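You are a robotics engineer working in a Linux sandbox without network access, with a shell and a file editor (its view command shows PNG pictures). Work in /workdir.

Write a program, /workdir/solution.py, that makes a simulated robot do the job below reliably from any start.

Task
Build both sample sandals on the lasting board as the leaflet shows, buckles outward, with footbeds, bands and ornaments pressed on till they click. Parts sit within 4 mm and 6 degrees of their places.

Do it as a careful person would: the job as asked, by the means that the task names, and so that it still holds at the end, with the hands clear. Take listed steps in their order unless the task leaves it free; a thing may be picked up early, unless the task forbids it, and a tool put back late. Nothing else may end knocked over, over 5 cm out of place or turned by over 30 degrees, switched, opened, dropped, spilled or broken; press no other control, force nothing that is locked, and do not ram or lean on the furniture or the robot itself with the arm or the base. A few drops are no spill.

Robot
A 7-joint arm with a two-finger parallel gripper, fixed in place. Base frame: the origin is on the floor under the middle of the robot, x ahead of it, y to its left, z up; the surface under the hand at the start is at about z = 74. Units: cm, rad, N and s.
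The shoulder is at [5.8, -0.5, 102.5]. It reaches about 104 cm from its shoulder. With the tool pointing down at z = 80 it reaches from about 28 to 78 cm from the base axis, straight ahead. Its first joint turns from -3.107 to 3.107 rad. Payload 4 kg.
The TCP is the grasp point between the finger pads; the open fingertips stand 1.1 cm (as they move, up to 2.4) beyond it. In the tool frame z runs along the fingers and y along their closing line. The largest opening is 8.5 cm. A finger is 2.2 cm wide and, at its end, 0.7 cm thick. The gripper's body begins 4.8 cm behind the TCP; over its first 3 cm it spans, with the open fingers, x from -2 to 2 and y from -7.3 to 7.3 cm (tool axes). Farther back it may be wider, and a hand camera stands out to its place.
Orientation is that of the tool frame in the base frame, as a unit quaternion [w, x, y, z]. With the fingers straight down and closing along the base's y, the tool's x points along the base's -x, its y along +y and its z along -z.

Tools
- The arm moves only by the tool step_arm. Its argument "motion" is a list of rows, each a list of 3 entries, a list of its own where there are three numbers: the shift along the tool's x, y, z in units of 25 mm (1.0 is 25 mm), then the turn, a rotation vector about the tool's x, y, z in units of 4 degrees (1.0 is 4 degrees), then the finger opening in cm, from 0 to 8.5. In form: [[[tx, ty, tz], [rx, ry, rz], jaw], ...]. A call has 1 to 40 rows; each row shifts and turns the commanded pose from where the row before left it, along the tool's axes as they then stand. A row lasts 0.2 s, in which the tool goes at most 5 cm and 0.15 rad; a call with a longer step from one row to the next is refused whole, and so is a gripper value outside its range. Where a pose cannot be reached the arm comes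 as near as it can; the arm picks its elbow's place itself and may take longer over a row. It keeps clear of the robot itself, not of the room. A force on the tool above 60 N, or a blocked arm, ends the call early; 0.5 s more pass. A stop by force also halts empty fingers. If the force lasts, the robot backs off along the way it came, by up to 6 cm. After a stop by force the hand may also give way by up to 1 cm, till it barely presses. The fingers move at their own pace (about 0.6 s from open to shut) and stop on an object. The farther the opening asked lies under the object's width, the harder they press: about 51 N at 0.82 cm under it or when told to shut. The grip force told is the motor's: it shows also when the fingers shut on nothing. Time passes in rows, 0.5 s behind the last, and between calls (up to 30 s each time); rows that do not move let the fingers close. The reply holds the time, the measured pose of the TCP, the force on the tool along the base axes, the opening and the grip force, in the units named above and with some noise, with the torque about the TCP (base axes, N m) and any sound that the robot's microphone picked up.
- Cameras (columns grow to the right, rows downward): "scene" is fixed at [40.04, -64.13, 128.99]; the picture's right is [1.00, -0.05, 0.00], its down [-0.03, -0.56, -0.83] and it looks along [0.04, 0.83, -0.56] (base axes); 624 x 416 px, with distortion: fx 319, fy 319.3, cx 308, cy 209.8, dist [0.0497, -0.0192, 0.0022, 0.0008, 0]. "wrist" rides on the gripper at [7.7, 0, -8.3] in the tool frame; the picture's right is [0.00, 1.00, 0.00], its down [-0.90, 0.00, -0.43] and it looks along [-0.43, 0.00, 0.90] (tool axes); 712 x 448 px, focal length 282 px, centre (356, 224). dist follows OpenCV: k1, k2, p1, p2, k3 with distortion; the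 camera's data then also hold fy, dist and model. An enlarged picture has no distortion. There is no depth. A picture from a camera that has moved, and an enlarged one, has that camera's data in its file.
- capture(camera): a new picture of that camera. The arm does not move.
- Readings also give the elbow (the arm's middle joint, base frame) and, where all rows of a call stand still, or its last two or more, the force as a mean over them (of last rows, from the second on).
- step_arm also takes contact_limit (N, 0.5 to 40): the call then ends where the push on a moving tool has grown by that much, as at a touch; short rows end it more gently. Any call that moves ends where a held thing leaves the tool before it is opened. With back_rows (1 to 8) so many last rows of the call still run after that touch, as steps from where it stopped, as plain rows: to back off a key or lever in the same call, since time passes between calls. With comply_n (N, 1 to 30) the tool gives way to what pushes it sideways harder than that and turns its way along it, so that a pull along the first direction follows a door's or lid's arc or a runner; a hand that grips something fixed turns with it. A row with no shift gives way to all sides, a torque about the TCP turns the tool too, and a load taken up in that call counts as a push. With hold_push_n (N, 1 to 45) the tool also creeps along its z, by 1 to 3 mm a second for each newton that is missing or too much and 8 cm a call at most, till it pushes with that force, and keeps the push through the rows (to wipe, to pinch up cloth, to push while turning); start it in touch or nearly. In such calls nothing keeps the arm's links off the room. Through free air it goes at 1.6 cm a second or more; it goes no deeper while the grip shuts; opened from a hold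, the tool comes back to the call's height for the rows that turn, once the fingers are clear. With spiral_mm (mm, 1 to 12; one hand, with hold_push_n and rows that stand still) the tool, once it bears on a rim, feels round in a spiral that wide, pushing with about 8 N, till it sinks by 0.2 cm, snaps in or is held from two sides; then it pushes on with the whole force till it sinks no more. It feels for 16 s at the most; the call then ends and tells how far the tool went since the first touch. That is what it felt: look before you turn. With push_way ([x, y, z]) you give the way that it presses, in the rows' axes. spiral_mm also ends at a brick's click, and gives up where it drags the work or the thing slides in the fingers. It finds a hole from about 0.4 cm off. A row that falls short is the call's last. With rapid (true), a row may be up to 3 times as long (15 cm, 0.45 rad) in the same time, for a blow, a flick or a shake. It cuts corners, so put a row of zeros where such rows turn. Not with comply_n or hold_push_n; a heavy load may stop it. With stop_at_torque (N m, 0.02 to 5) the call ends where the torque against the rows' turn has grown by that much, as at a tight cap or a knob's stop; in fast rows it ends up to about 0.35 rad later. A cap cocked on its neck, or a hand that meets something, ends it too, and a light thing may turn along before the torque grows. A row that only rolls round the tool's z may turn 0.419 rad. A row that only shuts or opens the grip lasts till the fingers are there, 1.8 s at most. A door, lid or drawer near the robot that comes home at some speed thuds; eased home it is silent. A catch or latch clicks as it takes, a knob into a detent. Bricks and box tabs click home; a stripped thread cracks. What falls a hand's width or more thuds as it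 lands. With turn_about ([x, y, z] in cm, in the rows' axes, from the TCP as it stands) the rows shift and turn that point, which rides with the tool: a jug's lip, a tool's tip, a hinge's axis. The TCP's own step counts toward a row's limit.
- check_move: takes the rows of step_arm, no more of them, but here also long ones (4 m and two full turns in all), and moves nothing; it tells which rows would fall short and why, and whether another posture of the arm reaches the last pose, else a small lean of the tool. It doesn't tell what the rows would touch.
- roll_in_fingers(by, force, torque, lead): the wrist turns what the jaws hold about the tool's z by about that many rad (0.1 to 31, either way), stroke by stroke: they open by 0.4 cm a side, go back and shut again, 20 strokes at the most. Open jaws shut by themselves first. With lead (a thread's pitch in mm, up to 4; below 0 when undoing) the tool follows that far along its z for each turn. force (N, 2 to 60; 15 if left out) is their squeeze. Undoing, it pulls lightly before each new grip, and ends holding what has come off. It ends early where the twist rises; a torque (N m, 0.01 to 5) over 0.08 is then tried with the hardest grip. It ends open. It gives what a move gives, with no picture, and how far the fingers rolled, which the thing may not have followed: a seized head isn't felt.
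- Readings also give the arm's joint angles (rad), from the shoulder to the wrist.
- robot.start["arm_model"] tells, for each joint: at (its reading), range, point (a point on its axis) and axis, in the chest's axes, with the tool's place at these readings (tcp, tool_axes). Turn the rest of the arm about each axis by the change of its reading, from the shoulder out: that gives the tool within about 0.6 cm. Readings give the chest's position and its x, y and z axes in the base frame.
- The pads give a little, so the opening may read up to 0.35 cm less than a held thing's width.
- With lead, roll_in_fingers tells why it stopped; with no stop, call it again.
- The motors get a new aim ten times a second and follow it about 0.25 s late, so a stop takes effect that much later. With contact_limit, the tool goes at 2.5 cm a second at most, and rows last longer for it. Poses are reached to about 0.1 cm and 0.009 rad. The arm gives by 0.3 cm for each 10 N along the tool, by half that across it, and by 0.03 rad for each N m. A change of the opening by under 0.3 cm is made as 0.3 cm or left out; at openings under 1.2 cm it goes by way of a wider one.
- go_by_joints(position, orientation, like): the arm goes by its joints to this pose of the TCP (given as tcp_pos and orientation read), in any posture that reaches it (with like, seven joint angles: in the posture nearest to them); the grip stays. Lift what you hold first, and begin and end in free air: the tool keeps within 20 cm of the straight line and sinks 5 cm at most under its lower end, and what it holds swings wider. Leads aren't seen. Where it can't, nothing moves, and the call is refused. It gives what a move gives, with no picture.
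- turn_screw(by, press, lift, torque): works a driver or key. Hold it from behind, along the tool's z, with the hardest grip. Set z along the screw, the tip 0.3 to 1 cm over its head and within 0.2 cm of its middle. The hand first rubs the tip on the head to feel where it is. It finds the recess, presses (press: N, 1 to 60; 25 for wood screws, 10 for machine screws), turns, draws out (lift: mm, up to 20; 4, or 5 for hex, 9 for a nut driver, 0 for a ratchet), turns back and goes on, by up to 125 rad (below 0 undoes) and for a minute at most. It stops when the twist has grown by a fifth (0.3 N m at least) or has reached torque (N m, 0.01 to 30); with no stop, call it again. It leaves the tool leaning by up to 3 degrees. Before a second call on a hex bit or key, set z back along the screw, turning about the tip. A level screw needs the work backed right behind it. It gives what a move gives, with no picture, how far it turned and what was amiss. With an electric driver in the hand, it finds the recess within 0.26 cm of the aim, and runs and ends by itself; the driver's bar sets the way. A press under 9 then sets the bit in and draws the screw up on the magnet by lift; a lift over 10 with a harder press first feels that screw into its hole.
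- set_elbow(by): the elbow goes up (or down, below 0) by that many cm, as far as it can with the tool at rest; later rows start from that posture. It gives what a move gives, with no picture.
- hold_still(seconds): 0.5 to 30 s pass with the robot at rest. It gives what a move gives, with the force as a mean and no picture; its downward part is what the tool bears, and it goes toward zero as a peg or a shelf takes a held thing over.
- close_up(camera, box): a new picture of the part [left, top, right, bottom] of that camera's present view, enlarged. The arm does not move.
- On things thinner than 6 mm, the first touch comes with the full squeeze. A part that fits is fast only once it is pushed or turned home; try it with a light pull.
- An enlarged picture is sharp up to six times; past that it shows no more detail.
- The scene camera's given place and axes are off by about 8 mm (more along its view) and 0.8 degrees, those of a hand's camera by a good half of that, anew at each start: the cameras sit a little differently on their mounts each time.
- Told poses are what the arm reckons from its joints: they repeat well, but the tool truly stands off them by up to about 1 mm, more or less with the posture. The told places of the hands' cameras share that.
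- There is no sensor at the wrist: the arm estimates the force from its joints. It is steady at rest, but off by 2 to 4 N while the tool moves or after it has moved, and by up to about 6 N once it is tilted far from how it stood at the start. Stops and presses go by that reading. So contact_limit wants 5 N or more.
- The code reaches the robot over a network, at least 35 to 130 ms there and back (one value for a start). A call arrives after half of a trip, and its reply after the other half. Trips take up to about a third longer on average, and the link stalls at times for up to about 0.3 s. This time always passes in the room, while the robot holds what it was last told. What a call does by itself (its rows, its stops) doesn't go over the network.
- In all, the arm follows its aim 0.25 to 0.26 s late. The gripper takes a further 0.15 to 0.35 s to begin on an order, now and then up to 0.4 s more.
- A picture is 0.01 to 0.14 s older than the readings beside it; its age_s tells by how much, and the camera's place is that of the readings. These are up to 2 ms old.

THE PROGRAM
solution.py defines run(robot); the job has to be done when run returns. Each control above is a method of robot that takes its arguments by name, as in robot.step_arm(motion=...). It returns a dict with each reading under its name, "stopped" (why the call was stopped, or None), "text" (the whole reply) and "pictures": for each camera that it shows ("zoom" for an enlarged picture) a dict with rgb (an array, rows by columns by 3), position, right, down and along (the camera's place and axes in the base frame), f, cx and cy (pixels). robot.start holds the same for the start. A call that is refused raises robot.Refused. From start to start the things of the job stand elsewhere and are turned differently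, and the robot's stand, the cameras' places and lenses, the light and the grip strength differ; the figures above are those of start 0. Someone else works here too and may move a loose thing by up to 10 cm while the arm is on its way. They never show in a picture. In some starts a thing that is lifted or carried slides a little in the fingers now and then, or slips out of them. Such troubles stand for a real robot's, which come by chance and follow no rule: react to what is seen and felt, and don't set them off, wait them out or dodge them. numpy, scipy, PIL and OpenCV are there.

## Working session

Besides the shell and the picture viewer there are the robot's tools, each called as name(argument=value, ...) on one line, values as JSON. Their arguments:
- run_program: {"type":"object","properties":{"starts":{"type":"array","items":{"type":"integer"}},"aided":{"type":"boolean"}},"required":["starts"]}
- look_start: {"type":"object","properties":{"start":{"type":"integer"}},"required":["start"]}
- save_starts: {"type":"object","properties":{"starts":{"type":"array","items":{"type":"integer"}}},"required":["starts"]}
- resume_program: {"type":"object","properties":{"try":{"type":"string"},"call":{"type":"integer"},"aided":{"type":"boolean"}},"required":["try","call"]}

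Start 0 reads:
time: 0.0
tcp_pos: [54.34, 3.89, 101.23]
orientation: [0.001, -0.001, 1.0, -0.001]
contact_force: [0.0, 0.0, 0.0]
moment: [0.0, 0.0, 0.0]
finger_gap: 8.53
finger_force: 0.1
joint angles: [-0.469, 0.634, -0.995, 1.368, 0.529, 1.415, 2.632]
elbow: [27.49, -11.79, 136.7]
chest position: [-0.0, 0.0, 102.47]
chest axes: [[1.0, 0.0, 0.0], [0.0, 1.0, 0.0], [0.0, 0.0, 1.0]]
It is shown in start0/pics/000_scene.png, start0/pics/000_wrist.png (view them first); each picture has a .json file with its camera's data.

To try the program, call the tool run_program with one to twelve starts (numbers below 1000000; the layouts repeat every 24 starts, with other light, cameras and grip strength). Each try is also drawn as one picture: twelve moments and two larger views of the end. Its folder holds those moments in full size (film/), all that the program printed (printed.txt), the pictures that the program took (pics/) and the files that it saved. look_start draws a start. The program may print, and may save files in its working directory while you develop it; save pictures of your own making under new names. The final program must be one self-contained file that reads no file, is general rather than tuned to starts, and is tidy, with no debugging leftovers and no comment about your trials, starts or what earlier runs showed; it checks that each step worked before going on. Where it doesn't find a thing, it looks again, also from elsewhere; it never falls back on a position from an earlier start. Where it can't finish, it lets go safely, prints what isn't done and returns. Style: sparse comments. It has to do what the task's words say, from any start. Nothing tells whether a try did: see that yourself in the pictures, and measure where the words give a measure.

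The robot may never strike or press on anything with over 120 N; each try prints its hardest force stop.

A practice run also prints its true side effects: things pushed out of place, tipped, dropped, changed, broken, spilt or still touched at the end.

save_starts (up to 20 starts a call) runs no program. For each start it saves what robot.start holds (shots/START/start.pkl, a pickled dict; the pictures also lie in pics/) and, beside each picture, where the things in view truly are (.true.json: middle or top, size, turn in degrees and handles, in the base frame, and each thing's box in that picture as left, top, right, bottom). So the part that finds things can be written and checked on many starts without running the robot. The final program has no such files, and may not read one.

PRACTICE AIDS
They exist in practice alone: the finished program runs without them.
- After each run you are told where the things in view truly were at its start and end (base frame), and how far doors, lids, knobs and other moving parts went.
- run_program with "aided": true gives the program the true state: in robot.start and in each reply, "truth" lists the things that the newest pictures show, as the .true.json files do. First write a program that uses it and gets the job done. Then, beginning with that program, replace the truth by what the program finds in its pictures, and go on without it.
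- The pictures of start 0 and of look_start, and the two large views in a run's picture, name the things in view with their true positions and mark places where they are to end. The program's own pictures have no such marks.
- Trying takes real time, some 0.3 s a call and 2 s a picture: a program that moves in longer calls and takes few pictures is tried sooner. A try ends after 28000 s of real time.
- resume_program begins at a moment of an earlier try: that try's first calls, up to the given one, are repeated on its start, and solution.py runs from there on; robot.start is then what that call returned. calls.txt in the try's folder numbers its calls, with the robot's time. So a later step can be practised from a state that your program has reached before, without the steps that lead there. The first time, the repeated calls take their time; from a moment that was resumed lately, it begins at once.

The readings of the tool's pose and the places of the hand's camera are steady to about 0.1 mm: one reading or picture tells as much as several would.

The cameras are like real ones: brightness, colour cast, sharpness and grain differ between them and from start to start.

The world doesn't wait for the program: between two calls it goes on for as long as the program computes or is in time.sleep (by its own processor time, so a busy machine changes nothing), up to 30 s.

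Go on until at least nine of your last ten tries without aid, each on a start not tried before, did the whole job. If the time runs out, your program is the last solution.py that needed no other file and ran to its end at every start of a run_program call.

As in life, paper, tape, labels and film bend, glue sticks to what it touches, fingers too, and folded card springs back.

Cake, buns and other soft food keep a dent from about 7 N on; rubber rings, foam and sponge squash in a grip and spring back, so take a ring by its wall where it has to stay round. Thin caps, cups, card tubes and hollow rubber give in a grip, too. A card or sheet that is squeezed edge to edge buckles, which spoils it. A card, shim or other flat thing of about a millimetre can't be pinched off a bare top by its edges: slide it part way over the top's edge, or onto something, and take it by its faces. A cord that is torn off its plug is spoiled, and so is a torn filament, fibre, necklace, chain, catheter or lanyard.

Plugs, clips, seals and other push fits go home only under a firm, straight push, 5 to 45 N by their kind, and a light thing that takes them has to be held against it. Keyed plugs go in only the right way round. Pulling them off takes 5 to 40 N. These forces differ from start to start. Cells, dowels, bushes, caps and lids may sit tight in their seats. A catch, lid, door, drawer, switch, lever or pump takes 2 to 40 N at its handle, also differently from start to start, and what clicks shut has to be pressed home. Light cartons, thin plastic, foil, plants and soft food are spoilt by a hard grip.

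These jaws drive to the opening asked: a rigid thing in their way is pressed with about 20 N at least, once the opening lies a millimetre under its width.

```bash
cd /workdir; ls -laR . | head -50; cat start0/pics/*.json
```

```text
.:
total 16
drwxr-xr-x  4 agent agent 4096 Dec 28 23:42 .
drwxr-xr-x 22 root  root  4096 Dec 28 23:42 ..
drwxr-xr-x  2 agent agent 4096 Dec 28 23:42 pics
drwxr-xr-x  3 agent agent 4096 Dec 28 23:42 start0

./pics:
total 8
drwxr-xr-x 2 agent agent 4096 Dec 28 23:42 .
drwxr-xr-x 4 agent agent 4096 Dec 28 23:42 ..

./start0:
total 12
drwxr-xr-x 3 agent agent 4096 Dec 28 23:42 .
drwxr-xr-x 4 agent agent 4096 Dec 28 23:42 ..
drwxr-xr-x 2 agent agent 4096 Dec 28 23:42 pics

./start0/pics:
total 832
drwxr-xr-x 2 agent agent   4096 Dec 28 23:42 .
drwxr-xr-x 3 agent agent   4096 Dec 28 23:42 ..
-rw-r--r-- 1 agent agent    274 Jan  1  1970 000_scene.json
-rw-r--r-- 1 agent agent 396076 Jan  1  1970 000_scene.png
-rw-r--r-- 1 agent agent    193 Jan  1  1970 000_wrist.json
-rw-r--r-- 1 agent agent 436152 Jan  1  1970 000_wrist.png
{"position": [40.04, -64.13, 128.99], "right": [0.9989, -0.0459, 0.0], "down": [-0.0257, -0.5591, -0.8287], "along": [0.038, 0.8278, -0.5597], "f": 319.0, "cx": 308.0, "cy": 209.8, "fy": 319.3, "dist": [0.0497, -0.0192, 0.0022, 0.0008, 0], "model": "radial", "age_s": 0.024}{"position": [46.58, 3.9, 109.46], "right": [-0.0024, 1.0, -0.0017], "down": [0.9026, 0.0029, 0.4304], "along": [0.4304, -0.0005, -0.9027], "f": 281.7, "cx": 356.0, "cy": 224.0, "age_s": 0.027}
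```

View /workdir/start0/pics/000_scene.png

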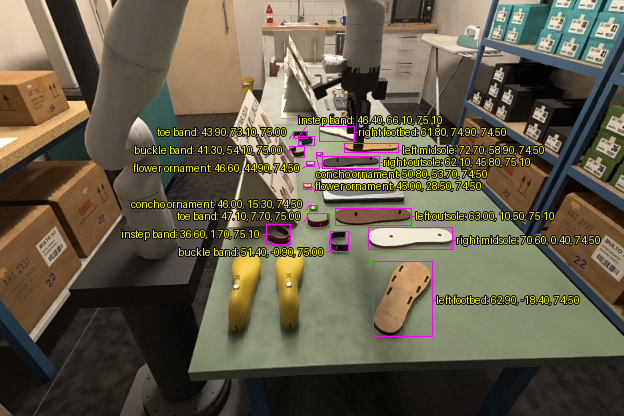

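View /workdir/start0/pics/000_wrist.png

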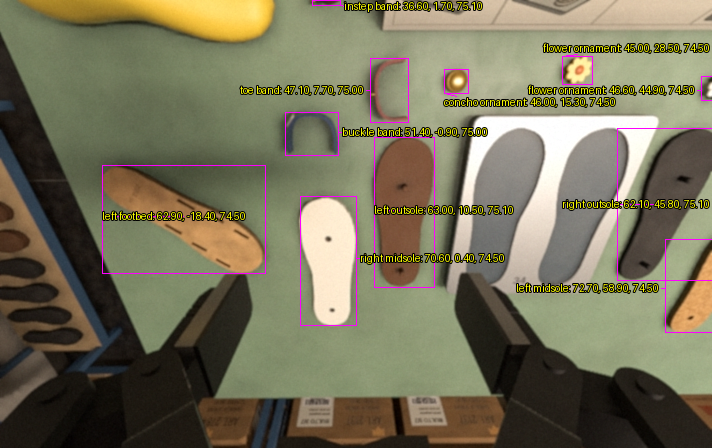

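save_starts(starts=[0,1,2,3,4,5,6,7,8,9,10,11])

```text
shots/0: start.pkl, pics/000_scene.true.json, pics/000_wrist.true.json
shots/1: start.pkl, pics/000_scene.true.json, pics/000_wrist.true.json
shots/2: start.pkl, pics/000_scene.true.json, pics/000_wrist.true.json
shots/3: start.pkl, pics/000_scene.true.json, pics/000_wrist.true.json
shots/4: start.pkl, pics/000_scene.true.json, pics/000_wrist.true.json
shots/5: start.pkl, pics/000_scene.true.json, pics/000_wrist.true.json
shots/6: start.pkl, pics/000_scene.true.json, pics/000_wrist.true.json
shots/7: start.pkl, pics/000_scene.true.json, pics/000_wrist.true.json
shots/8: start.pkl, pics/000_scene.true.json, pics/000_wrist.true.json
shots/9: start.pkl, pics/000_scene.true.json, pics/000_wrist.true.json
shots/10: start.pkl, pics/000_scene.true.json, pics/000_wrist.true.json
shots/11: start.pkl, pics/000_scene.true.json, pics/000_wrist.true.json
```

look_start(start=1)

```text
time: 0.0
tcp_pos: [30.82, 34.16, 106.03]
orientation: [0.0, 0.0, 1.0, 0.001]
contact_force: [0.0, 0.0, 0.0]
moment: [0.0, 0.0, 0.0]
finger_gap: 8.51
finger_force: 0.2
joint angles: [0.916, 0.274, -0.031, 1.491, 0.009, 1.377, 2.196]
elbow: [13.3, 8.7, 143.01]
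chest position: [-0.01, 0.01, 102.49]
chest axes: [[1.0, 0.0, 0.0], [0.0, 1.0, 0.0], [0.0, 0.0, 1.0]]
pictures: runs/002_start1/pics/000_scene.png, runs/002_start1/pics/000_wrist.png
```

```bash
cd /workdir; cat shots/0/pics/000_scene.true.json; echo; cat shots/0/pics/000_wrist.true.json; python3 -c "
import pickle
d=pickle.load(open('shots/0/start.pkl','rb'))
for k,v in d.items():
    if k!='pictures': print(k,':',v)
for k,v in d['pictures'].items():
    print(k,{a:(b if a!='rgb' else b.shape) for a,b in v.items()})
"; nproc; free -g; python3 -V; pip list 2>/dev/null
```

```text
{"time_s": 0.0, "things": [{"name": "left outsole", "centre": [63.0, 10.5, 75.1], "size": [7.5, 21.8, 2.2], "yaw": 92.0, "tilt": 0, "foot_top_z": [74.0, 76.2], "box": [335, 208, 411, 225]}, {"name": "left midsole", "centre": [72.7, 58.9, 74.5], "size": [7.5, 21.8, 1.0], "yaw": 88.0, "tilt": 0, "foot_top_z": [74.0, 75.0], "box": [344, 143, 398, 152]}, {"name": "right outsole", "centre": [62.1, 45.8, 75.1], "size": [7.5, 21.8, 2.2], "yaw": 93.0, "tilt": 0, "foot_top_z": [74.0, 76.2], "box": [322, 156, 379, 168]}, {"name": "right midsole", "centre": [70.6, 0.4, 74.5], "size": [7.5, 21.8, 1.0], "yaw": 90.0, "tilt": 0, "foot_top_z": [74.0, 75.0], "box": [368, 227, 452, 249]}, {"name": "left footbed", "centre": [62.9, -18.4, 74.5], "size": [7.5, 21.8, 1.1], "yaw": -37.0, "tilt": 0, "foot_top_z": [74.0, 75.1], "box": [373, 261, 432, 336]}, {"name": "toe band", "centre": [47.1, 7.7, 75.0], "size": [6.1, 2.0, 4.0], "yaw": 7.0, "tilt": 90, "foot_top_z": [74.0, 76.0], "box": [307, 213, 329, 227]}, {"name": "flower ornament", "centre": [46.6, 44.9, 74.5], "size": [2.6, 2.6, 1.0], "yaw": -92.0, "tilt": 0, "foot_top_z": [74.0, 75.0], "box": [306, 161, 314, 166]}, {"name": "buckle band", "centre": [41.3, 54.1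, 75.0], "size": [5.8, 2.0, 4.4], "yaw": -56.0, "tilt": 90, "foot_top_z": [74.0, 76.0], "box": [289, 146, 304, 157]}, {"name": "instep band", "centre": [36.6, 1.7, 75.1], "size": [4.7, 2.2, 6.0], "yaw": 54.0, "tilt": 90, "foot_top_z": [74.0, 76.2], "box": [266, 224, 290, 244]}, {"name": "concho ornament", "centre": [46.0, 15.3, 74.5], "size": [2.4, 2.4, 1.0], "yaw": 112.0, "tilt": 0, "foot_top_z": [74.0, 75.0], "box": [309, 205, 317, 211]}, {"name": "right footbed", "centre": [61.8, 74.9, 74.5], "size": [7.5, 21.8, 1.1], "yaw": 46.0, "tilt": 0, "foot_top_z": [74.0, 75.1], "box": [319, 126, 354, 141]}, {"name": "toe band", "centre": [43.9, 73.1, 75.0], "size": [6.1, 2.0, 4.0], "yaw": 171.0, "tilt": 90, "foot_top_z": [74.0, 76.0], "box": [293, 131, 307, 138]}, {"name": "flower ornament", "centre": [45.0, 28.5, 74.5], "size": [2.6, 2.6, 1.0], "yaw": 168.0, "tilt": 0, "foot_top_z": [74.0, 75.0], "box": [303, 183, 311, 189]}, {"name": "buckle band", "centre": [51.4, -0.9, 75.0], "size": [5.8, 2.0, 4.4], "yaw": -91.0, "tilt": 90, "foot_top_z": [74.0, 76.0], "box": [330, 231, 348, 251]}, {"name": "instep band", "centre": [46.4, 66.1, 75.1], "size": [4.7, 2.2, 6.0], "yaw": 105.0, "tilt": 90, "foot_top_z": [74.0, 76.2], "box": [298, 136, 314, 145]}, {"name": "concho ornament", "centre": [50.8, 53.7, 74.5], "size": [2.4, 2.4, 1.0], "yaw": -17.0, "tilt": 0, "foot_top_z": [74.0, 75.0], "box": [316, 152, 322, 156]}]}
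{"time_s": 0.0, "things": [{"name": "left outsole", "centre": [63.0, 10.5, 75.1], "size": [7.5, 21.8, 2.2], "yaw": 92.0, "tilt": 0, "foot_top_z": [74.0, 76.2], "box": [374, 137, 434, 287]}, {"name": "left midsole", "centre": [72.7, 58.9, 74.5], "size": [7.5, 21.8, 1.0], "yaw": 88.0, "tilt": 0, "foot_top_z": [74.0, 75.0], "box": [665, 239, 712, 332]}, {"name": "right outsole", "centre": [62.1, 45.8, 75.1], "size": [7.5, 21.8, 2.2], "yaw": 93.0, "tilt": 0, "foot_top_z": [74.0, 76.2], "box": [617, 128, 712, 280]}, {"name": "right midsole", "centre": [70.6, 0.4, 74.5], "size": [7.5, 21.8, 1.0], "yaw": 90.0, "tilt": 0, "foot_top_z": [74.0, 75.0], "box": [300, 196, 356, 325]}, {"name": "left footbed", "centre": [62.9, -18.4, 74.5], "size": [7.5, 21.8, 1.1], "yaw": -37.0, "tilt": 0, "foot_top_z": [74.0, 75.1], "box": [102, 165, 265, 273]}, {"name": "toe band", "centre": [47.1, 7.7, 75.0], "size": [6.1, 2.0, 4.0], "yaw": 7.0, "tilt": 90, "foot_top_z": [74.0, 76.0], "box": [370, 58, 408, 122]}, {"name": "flower ornament", "centre": [46.6, 44.9, 74.5], "size": [2.6, 2.6, 1.0], "yaw": -92.0, "tilt": 0, "foot_top_z": [74.0, 75.0], "box": [701, 76, 712, 100]}, {"name": "buckle band", "centre": [41.3, 54.1, 75.0], "size": [5.8, 2.0, 4.4], "yaw": -56.0, "tilt": 90, "foot_top_z": [74.0, 76.0]}, {"name": "instep band", "centre": [36.6, 1.7, 75.1], "size": [4.7, 2.2, 6.0], "yaw": 54.0, "tilt": 90, "foot_top_z": [74.0, 76.2], "box": [312, 0, 340, 5]}, {"name": "concho ornament", "centre": [46.0, 15.3, 74.5], "size": [2.4, 2.4, 1.0], "yaw": 112.0, "tilt": 0, "foot_top_z": [74.0, 75.0], "box": [444, 69, 468, 93]}, {"name": "right footbed", "centre": [61.8, 74.9, 74.5], "size": [7.5, 21.8, 1.1], "yaw": 46.0, "tilt": 0, "foot_top_z": [74.0, 75.1]}, {"name": "toe band", "centre": [43.9, 73.1, 75.0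], "size": [6.1, 2.0, 4.0], "yaw": 171.0, "tilt": 90, "foot_top_z": [74.0, 76.0]}, {"name": "flower ornament", "centre": [45.0, 28.5, 74.5], "size": [2.6, 2.6, 1.0], "yaw": 168.0, "tilt": 0, "foot_top_z": [74.0, 75.0], "box": [562, 56, 592, 84]}, {"name": "buckle band", "centre": [51.4, -0.9, 75.0], "size": [5.8, 2.0, 4.4], "yaw": -91.0, "tilt": 90, "foot_top_z": [74.0, 76.0], "box": [285, 112, 338, 155]}, {"name": "instep band", "centre": [46.4, 66.1, 75.1], "size": [4.7, 2.2, 6.0], "yaw": 105.0, "tilt": 90, "foot_top_z": [74.0, 76.2]}, {"name": "concho ornament", "centre": [50.8, 53.7, 74.5], "size": [2.4, 2.4, 1.0], "yaw": -17.0, "tilt": 0, "foot_top_z": [74.0, 75.0]}]}stopped : None
text : time: 0.0
tcp_pos: [54.34, 3.89, 101.23]
orientation: [0.001, -0.001, 1.0, -0.001]
contact_force: [0.0, 0.0, 0.0]
moment: [0.0, 0.0, 0.0]
finger_gap: 8.53
finger_force: 0.1
joint angles: [-0.469, 0.634, -0.995, 1.368, 0.529, 1.415, 2.632]
elbow: [27.49, -11.79, 136.7]
chest position: [-0.0, 0.0, 102.47]
chest axes: [[1.0, 0.0, 0.0], [0.0, 1.0, 0.0], [0.0, 0.0, 1.0]]
time : 0.0
tcp_pos : [54.34, 3.89, 101.23]
orientation : [0.001, -0.001, 1.0, -0.001]
contact_force : [0.0, 0.0, 0.0]
moment : [0.0, 0.0, 0.0]
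finger_gap : 8.53
finger_force : 0.1
joint angles : [-0.469, 0.634, -0.995, 1.368, 0.529, 1.415, 2.632]
elbow : [27.49, -11.79, 136.7]
chest position : [-0.0, 0.0, 102.47]
chest axes : [[1.0, 0.0, 0.0], [0.0, 1.0, 0.0], [0.0, 0.0, 1.0]]
arm_model : {'at': [-0.47002, 0.63443, -0.99466, 1.36799, 0.52849, 1.41564, 2.63231], 'range': [[-3.05433, 3.05433], [-2.19911, 2.19911], [-3.05433, 3.05433], [0.03491, 2.53073], [-3.05433, 3.05433], [-2.04204, 2.04204], [-3.05433, 3.05433]], 'point': [[6.0, 0.0, -12.84], [5.76, -0.48, 0.0], [16.58, -6.69, 16.94], [27.48, -11.84, 34.21], [45.21, -1.25, 31.31], [54.33, 3.88, 29.68], [54.34, 3.88, 12.93]], 'axis': [[0.0, 0.0, 1.0], [0.4529, 0.8916, 0.0], [-0.5284, 0.2684, -0.8054], [-0.3554, 0.7916, 0.497], [-0.8616, -0.4836, 0.1541], [-0.4896, 0.8719, -0.0013], [-0.001, 0.0009, 1.0]], 'slides': [False, False, False, False, False, False, False], 'tcp': [54.35, 3.87, -1.27], 'tool_axes': [[-1.0, -0.0023, -0.001], [-0.0023, 1.0, -0.0009], [0.001, -0.0009, -1.0]]}
scene {'position': array([ 40.04, -64.13, 128.99]), 'right': array([ 0.9989, -0.0459,  0.    ]), 'down': array([-0.0257, -0.5591, -0.8287]), 'along': array([ 0.038 ,  0.8278, -0.5597]), 'f': 319.0, 'cx': 308.0, 'cy': 209.8, 'fy': 319.3, 'dist': array([ 0.0497, -0.0192,  0.0022,  0.0008,  0.    ]), 'model': 'radial', 'age_s': 0.024, 'rgb': (416, 624, 3)}
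wrist {'position': array([ 46.58,   3.9 , 109.46]), 'right': array([-0.0024,  1.    , -0.0017]), 'down': array([0.9026, 0.0029, 0.4304]), 'along': array([ 4.304e-01, -5.000e-04, -9.027e-01]), 'f': 281.7, 'cx': 356.0, 'cy': 224.0, 'age_s': 0.027, 'rgb': (448, 712, 3)}
2
               total        used        free      shared  buff/cache   available
Mem:               3           0           3           0           0           3
Swap:              0           0           0
Python 3.13.15
```

View /workdir/runs/002_start1/pics/000_scene.png

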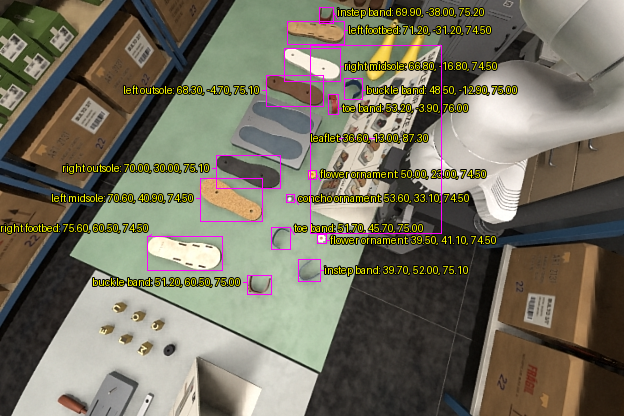

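View /workdir/runs/002_start1/pics/000_wrist.png

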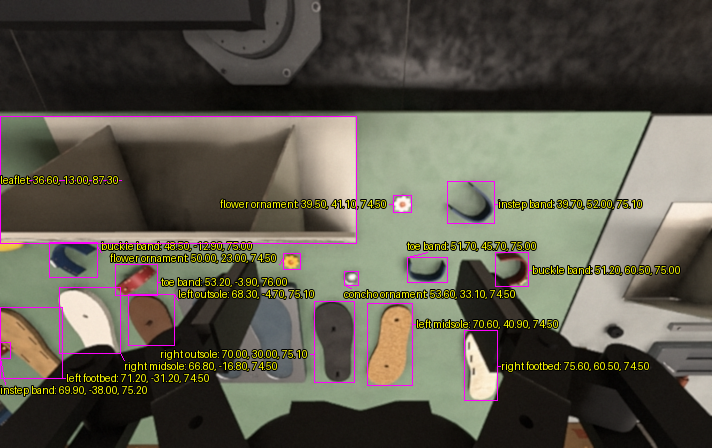

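```bash
cd /workdir; mkdir -p tmp; cat > tmp/m.py <<'E'
import pickle, numpy as np, cv2,sys
rows=[]
for g in range(3):
    ims=[]
    for s in range(g*4,g*4+4):
        d=pickle.load(open(f'shots/{s}/start.pkl','rb'))
        a=d['pictures']['scene']['rgb']; b=d['pictures']['wrist']['rgb']
        print(s,a.shape,b.shape,d['tcp_pos'],d['pictures']['scene']['position'],d['pictures']['scene']['f'],d['pictures']['wrist']['f'],d['pictures']['wrist'].get('dist'),d['chest position'], d['arm_model']['point'][1])
        c=np.zeros((460,1400,3),np.uint8); 
        a=a[:460,:680]; b=b[:460,:720]
        c[:a.shape[0],:a.shape[1]]=a; c[:b.shape[0],680:680+b.shape[1]]=b
        ims.append(c)
    cv2.imwrite(f'tmp/m{g}.png',np.vstack(ims)[:,:,::-1])
E
python3 tmp/m.py; python3 -c "import cv2,scipy,numpy,PIL;print(cv2.__version__,scipy.__version__,numpy.__version__,PIL.__version__)"; python3 -c "import torch" ; python3 -c "import sklearn"; python3 -c "import matplotlib"; which gcc g++ cc
```

```text
0 (416, 624, 3) (448, 712, 3) [54.34, 3.89, 101.23] [ 40.04 -64.13 128.99] 319.0 281.7 None [-0.0, 0.0, 102.47] [5.76, -0.48, 0.0]
1 (416, 624, 3) (448, 712, 3) [30.82, 34.16, 106.03] [ 40.09  49.76 144.57] 225.8 281.7 None [-0.01, 0.01, 102.49] [6.43, -0.33, 0.0]
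2 (416, 624, 3) (448, 712, 3) [48.51, -3.39, 106.64] [  5.55  49.62 144.78] 294.1 281.7 None [-0.0, -0.01, 102.48] [6.43, 0.33, 0.0]
3 (416, 624, 3) (448, 712, 3) [11.48, -44.53, 105.2] [ 39.67 -64.55 128.7 ] 222.3 281.7 None [0.0, 0.0, 102.49] [5.47, -0.07, 0.0]
4 (416, 624, 3) (448, 712, 3) [26.6, 33.97, 109.04] [ 22.67  64.81 144.8 ] 257.7 281.7 None [0.0, -0.0, 102.47] [6.44, -0.31, 0.0]
5 (416, 624, 3) (448, 712, 3) [50.11, -20.96, 99.57] [  5.42 -64.55 144.73] 320.4 281.7 None [-0.0, 0.02, 102.47] [5.98, -0.54, 0.0]
6 (416, 624, 3) (448, 712, 3) [42.87, 24.74, 108.86] [ 22.03 -49.26 144.83] 280.8 281.7 None [0.0, 0.01, 102.49] [6.21, -0.5, 0.0]
7 (416, 624, 3) (448, 712, 3) [40.96, -13.94, 108.29] [ 22.39  64.31 128.89] 264.6 281.7 None [0.01, -0.01, 102.47] [6.08, -0.53, 0.0]
8 (416, 624, 3) (448, 712, 3) [39.62, 30.27, 101.97] [ 40.31  64.52 128.7 ] 240.3 281.7 None [0.01, 0.02, 102.49] [6.32, -0.43, 0.0]
9 (416, 624, 3) (448, 712, 3) [46.53, 17.07, 106.1] [ 40.25  64.36 128.79] 250.0 281.7 None [0.0, 0.01, 102.49] [5.93, -0.53, 0.0]
10 (416, 624, 3) (448, 712, 3) [34.06, 30.94, 106.65] [ 39.81 -64.18 144.96] 256.1 281.7 None [-0.01, -0.01, 102.48] [6.4, -0.36, 0.0]
11 (416, 624, 3) (448, 712, 3) [48.03, 25.35, 99.25] [ 40.33 -64.31 144.86] 247.2 281.7 None [-0.0, 0.0, 102.46] [6.16, -0.51, 0.0]
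4.12.0 1.16.1 2.3.5 12.3.0Traceback (most recent call last):
  File "<string>", line 1, in <module>
    import torch
ModuleNotFoundError: No module named 'torch'
Traceback (most recent call last):
  File "<string>", line 1, in <module>
    import sklearn
ModuleNotFoundError: No module named 'sklearn'
Traceback (most recent call last):
  File "<string>", line 1, in <module>
    import matplotlib
ModuleNotFoundError: No module named 'matplotlib'
which: no gcc in (/usr/local/sbin:/usr/local/bin:/usr/sbin:/usr/bin:/sbin:/bin)
which: no g++ in (/usr/local/sbin:/usr/local/bin:/usr/sbin:/usr/bin:/sbin:/bin)
which: no cc in (/usr/local/sbin:/usr/local/bin:/usr/sbin:/usr/bin:/sbin:/bin)
```

View /workdir/tmp/m0.png

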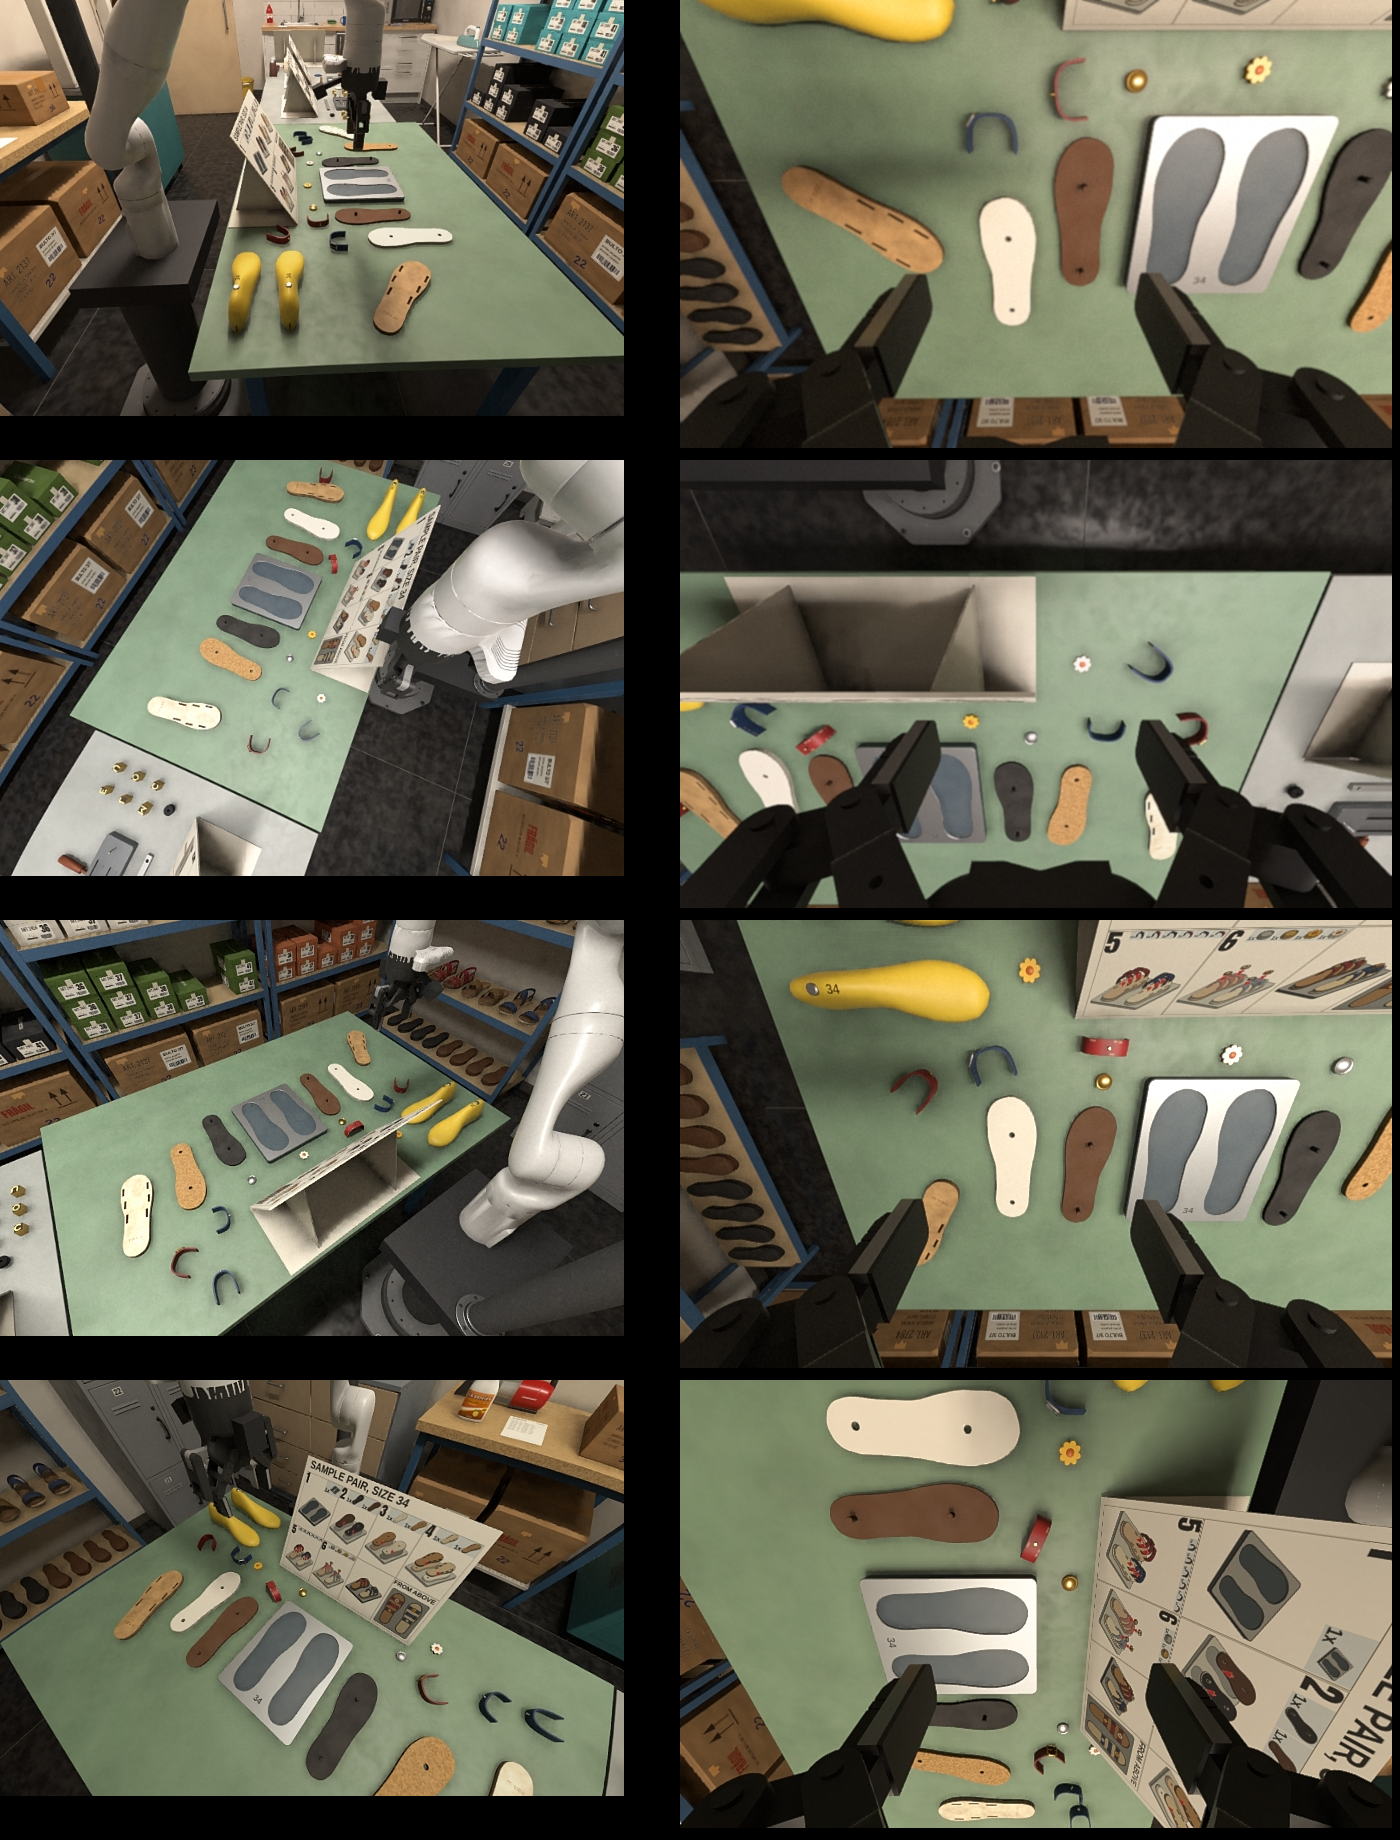

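View /workdir/tmp/m1.png

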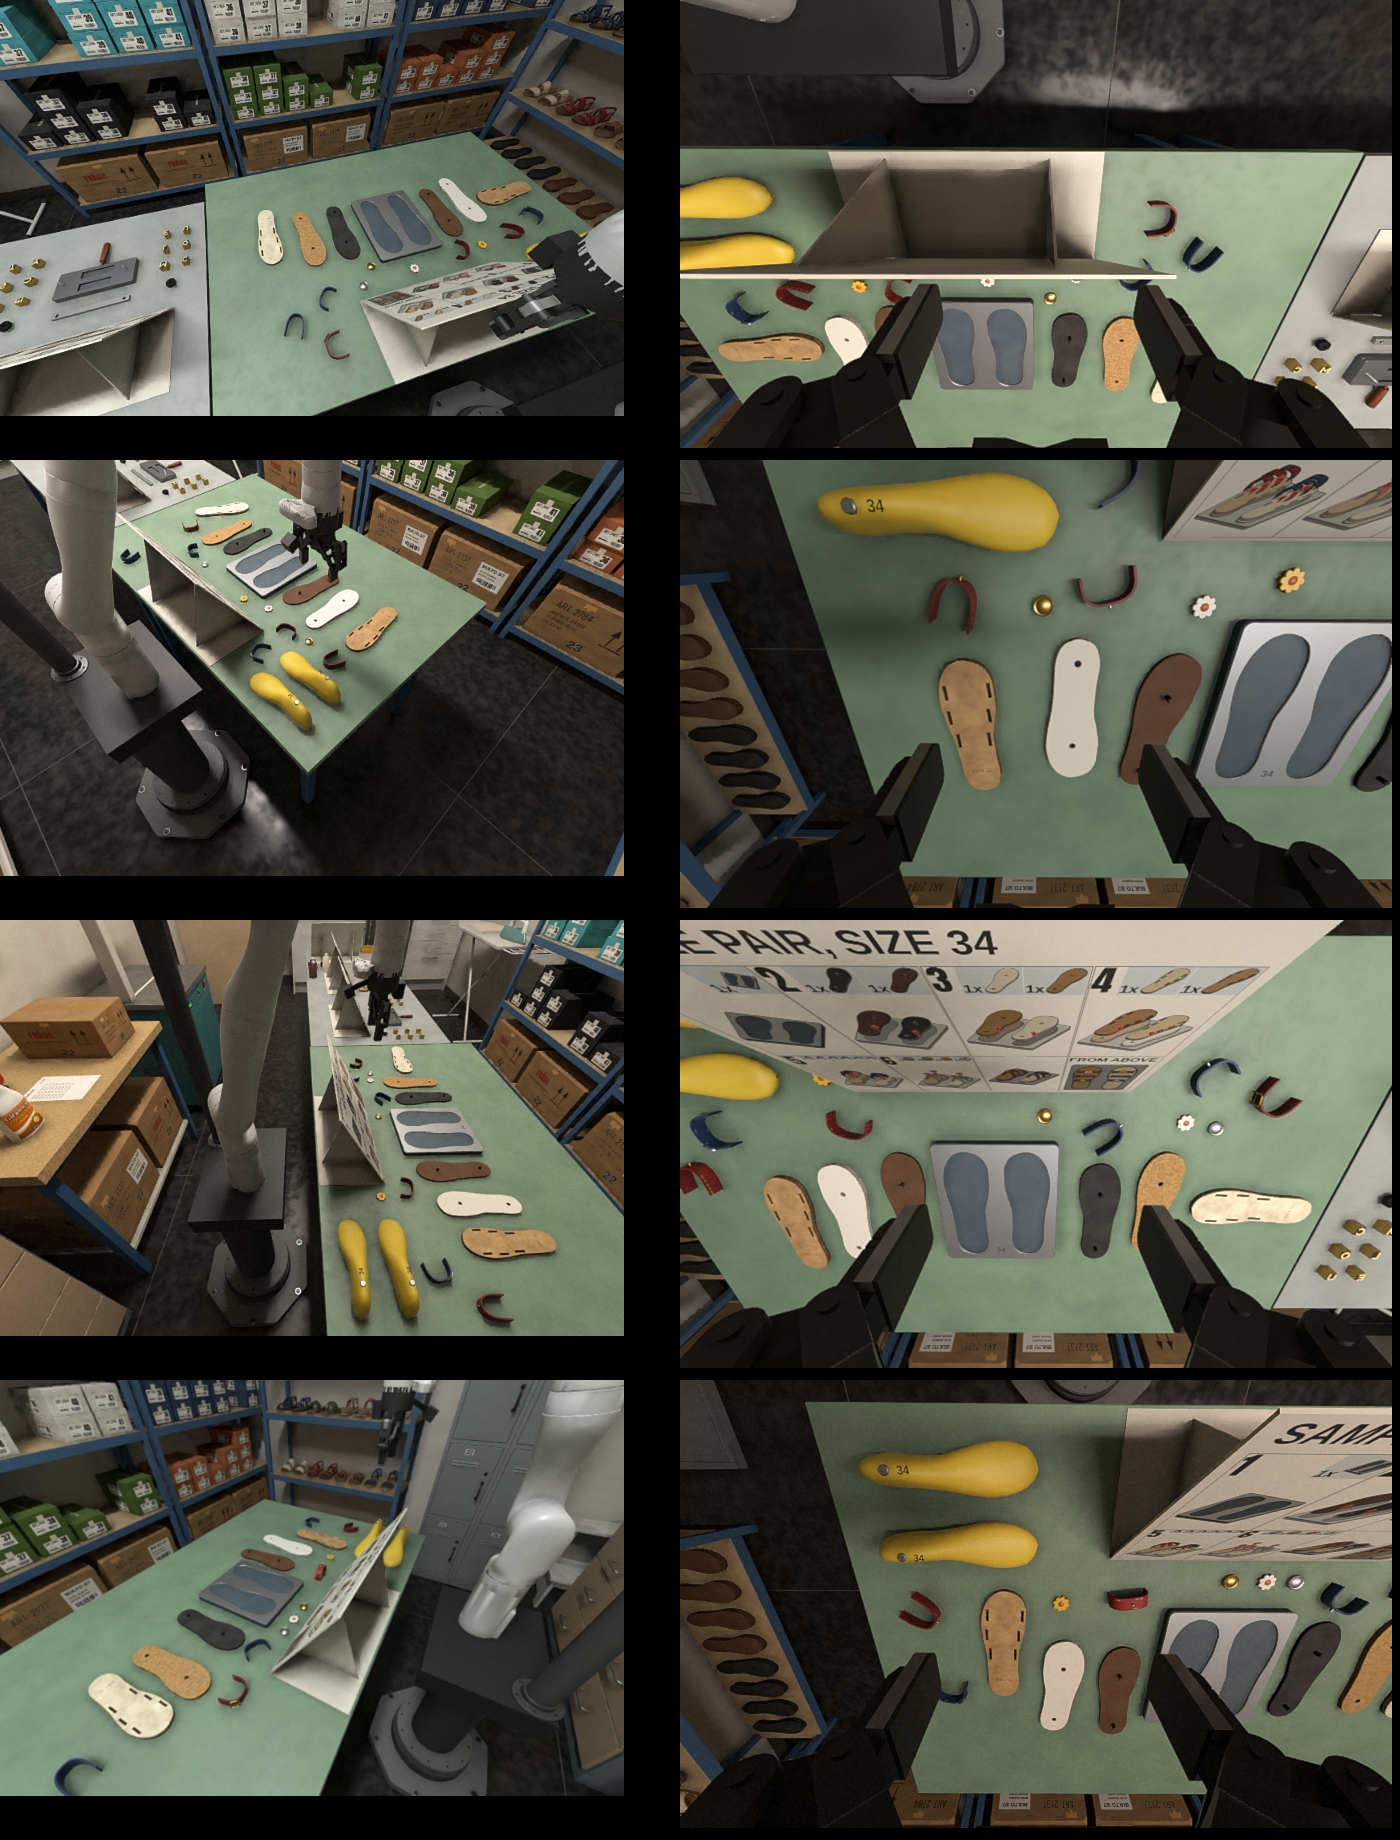

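View /workdir/tmp/m2.png

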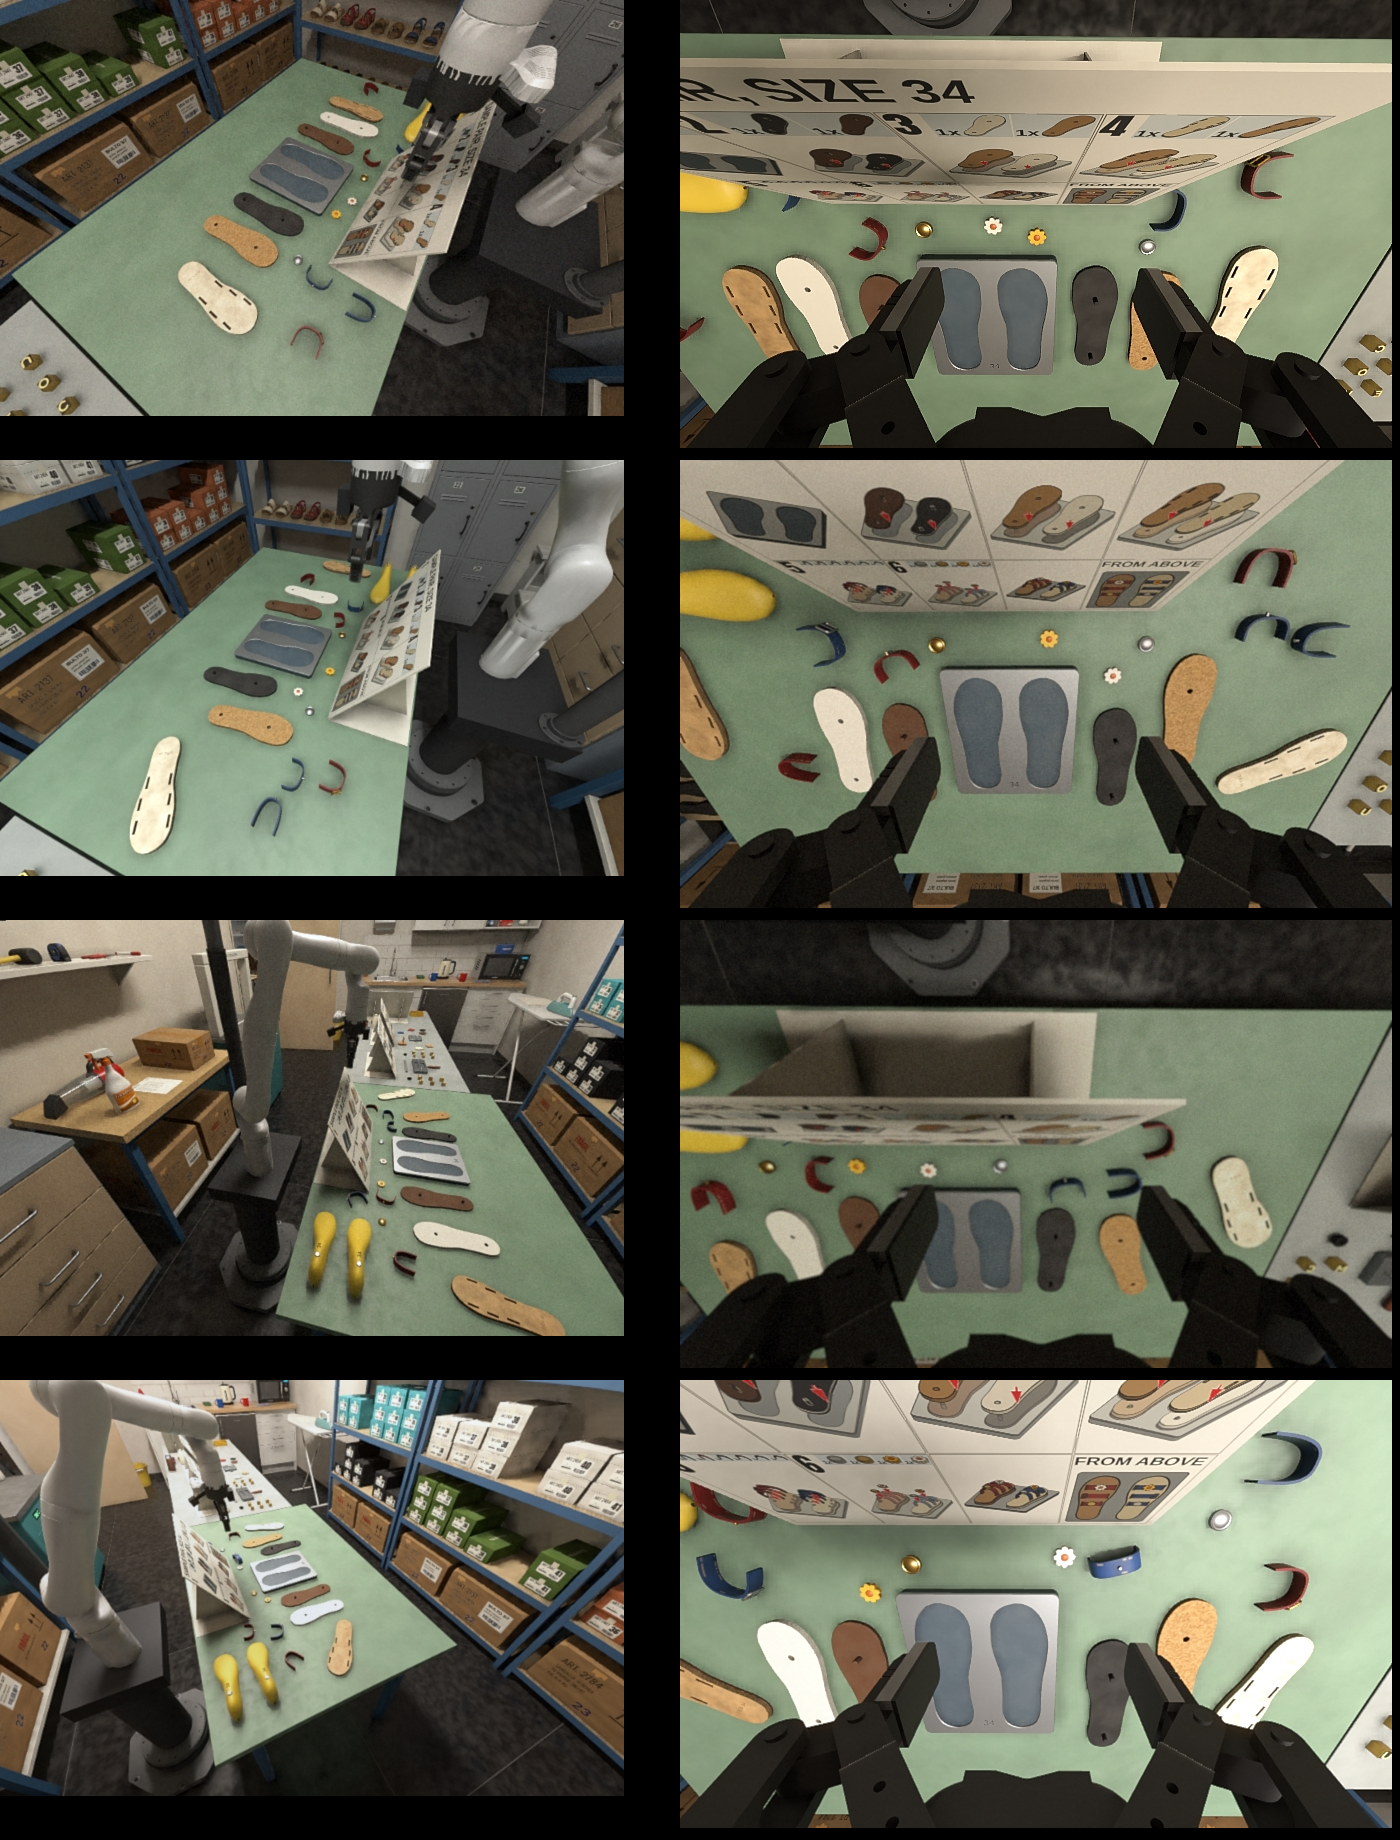

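save_starts(starts=[12,13,14,15,16,17,18,19,20,21,22,23])

```text
shots/12: start.pkl, pics/000_scene.true.json, pics/000_wrist.true.json
shots/13: start.pkl, pics/000_scene.true.json, pics/000_wrist.true.json
shots/14: start.pkl, pics/000_scene.true.json, pics/000_wrist.true.json
shots/15: start.pkl, pics/000_scene.true.json, pics/000_wrist.true.json
shots/16: start.pkl, pics/000_scene.true.json, pics/000_wrist.true.json
shots/17: start.pkl, pics/000_scene.true.json, pics/000_wrist.true.json
shots/18: start.pkl, pics/000_scene.true.json, pics/000_wrist.true.json
shots/19: start.pkl, pics/000_scene.true.json, pics/000_wrist.true.json
shots/20: start.pkl, pics/000_scene.true.json, pics/000_wrist.true.json
shots/21: start.pkl, pics/000_scene.true.json, pics/000_wrist.true.json
shots/22: start.pkl, pics/000_scene.true.json, pics/000_wrist.true.json
shots/23: start.pkl, pics/000_scene.true.json, pics/000_wrist.true.json
```

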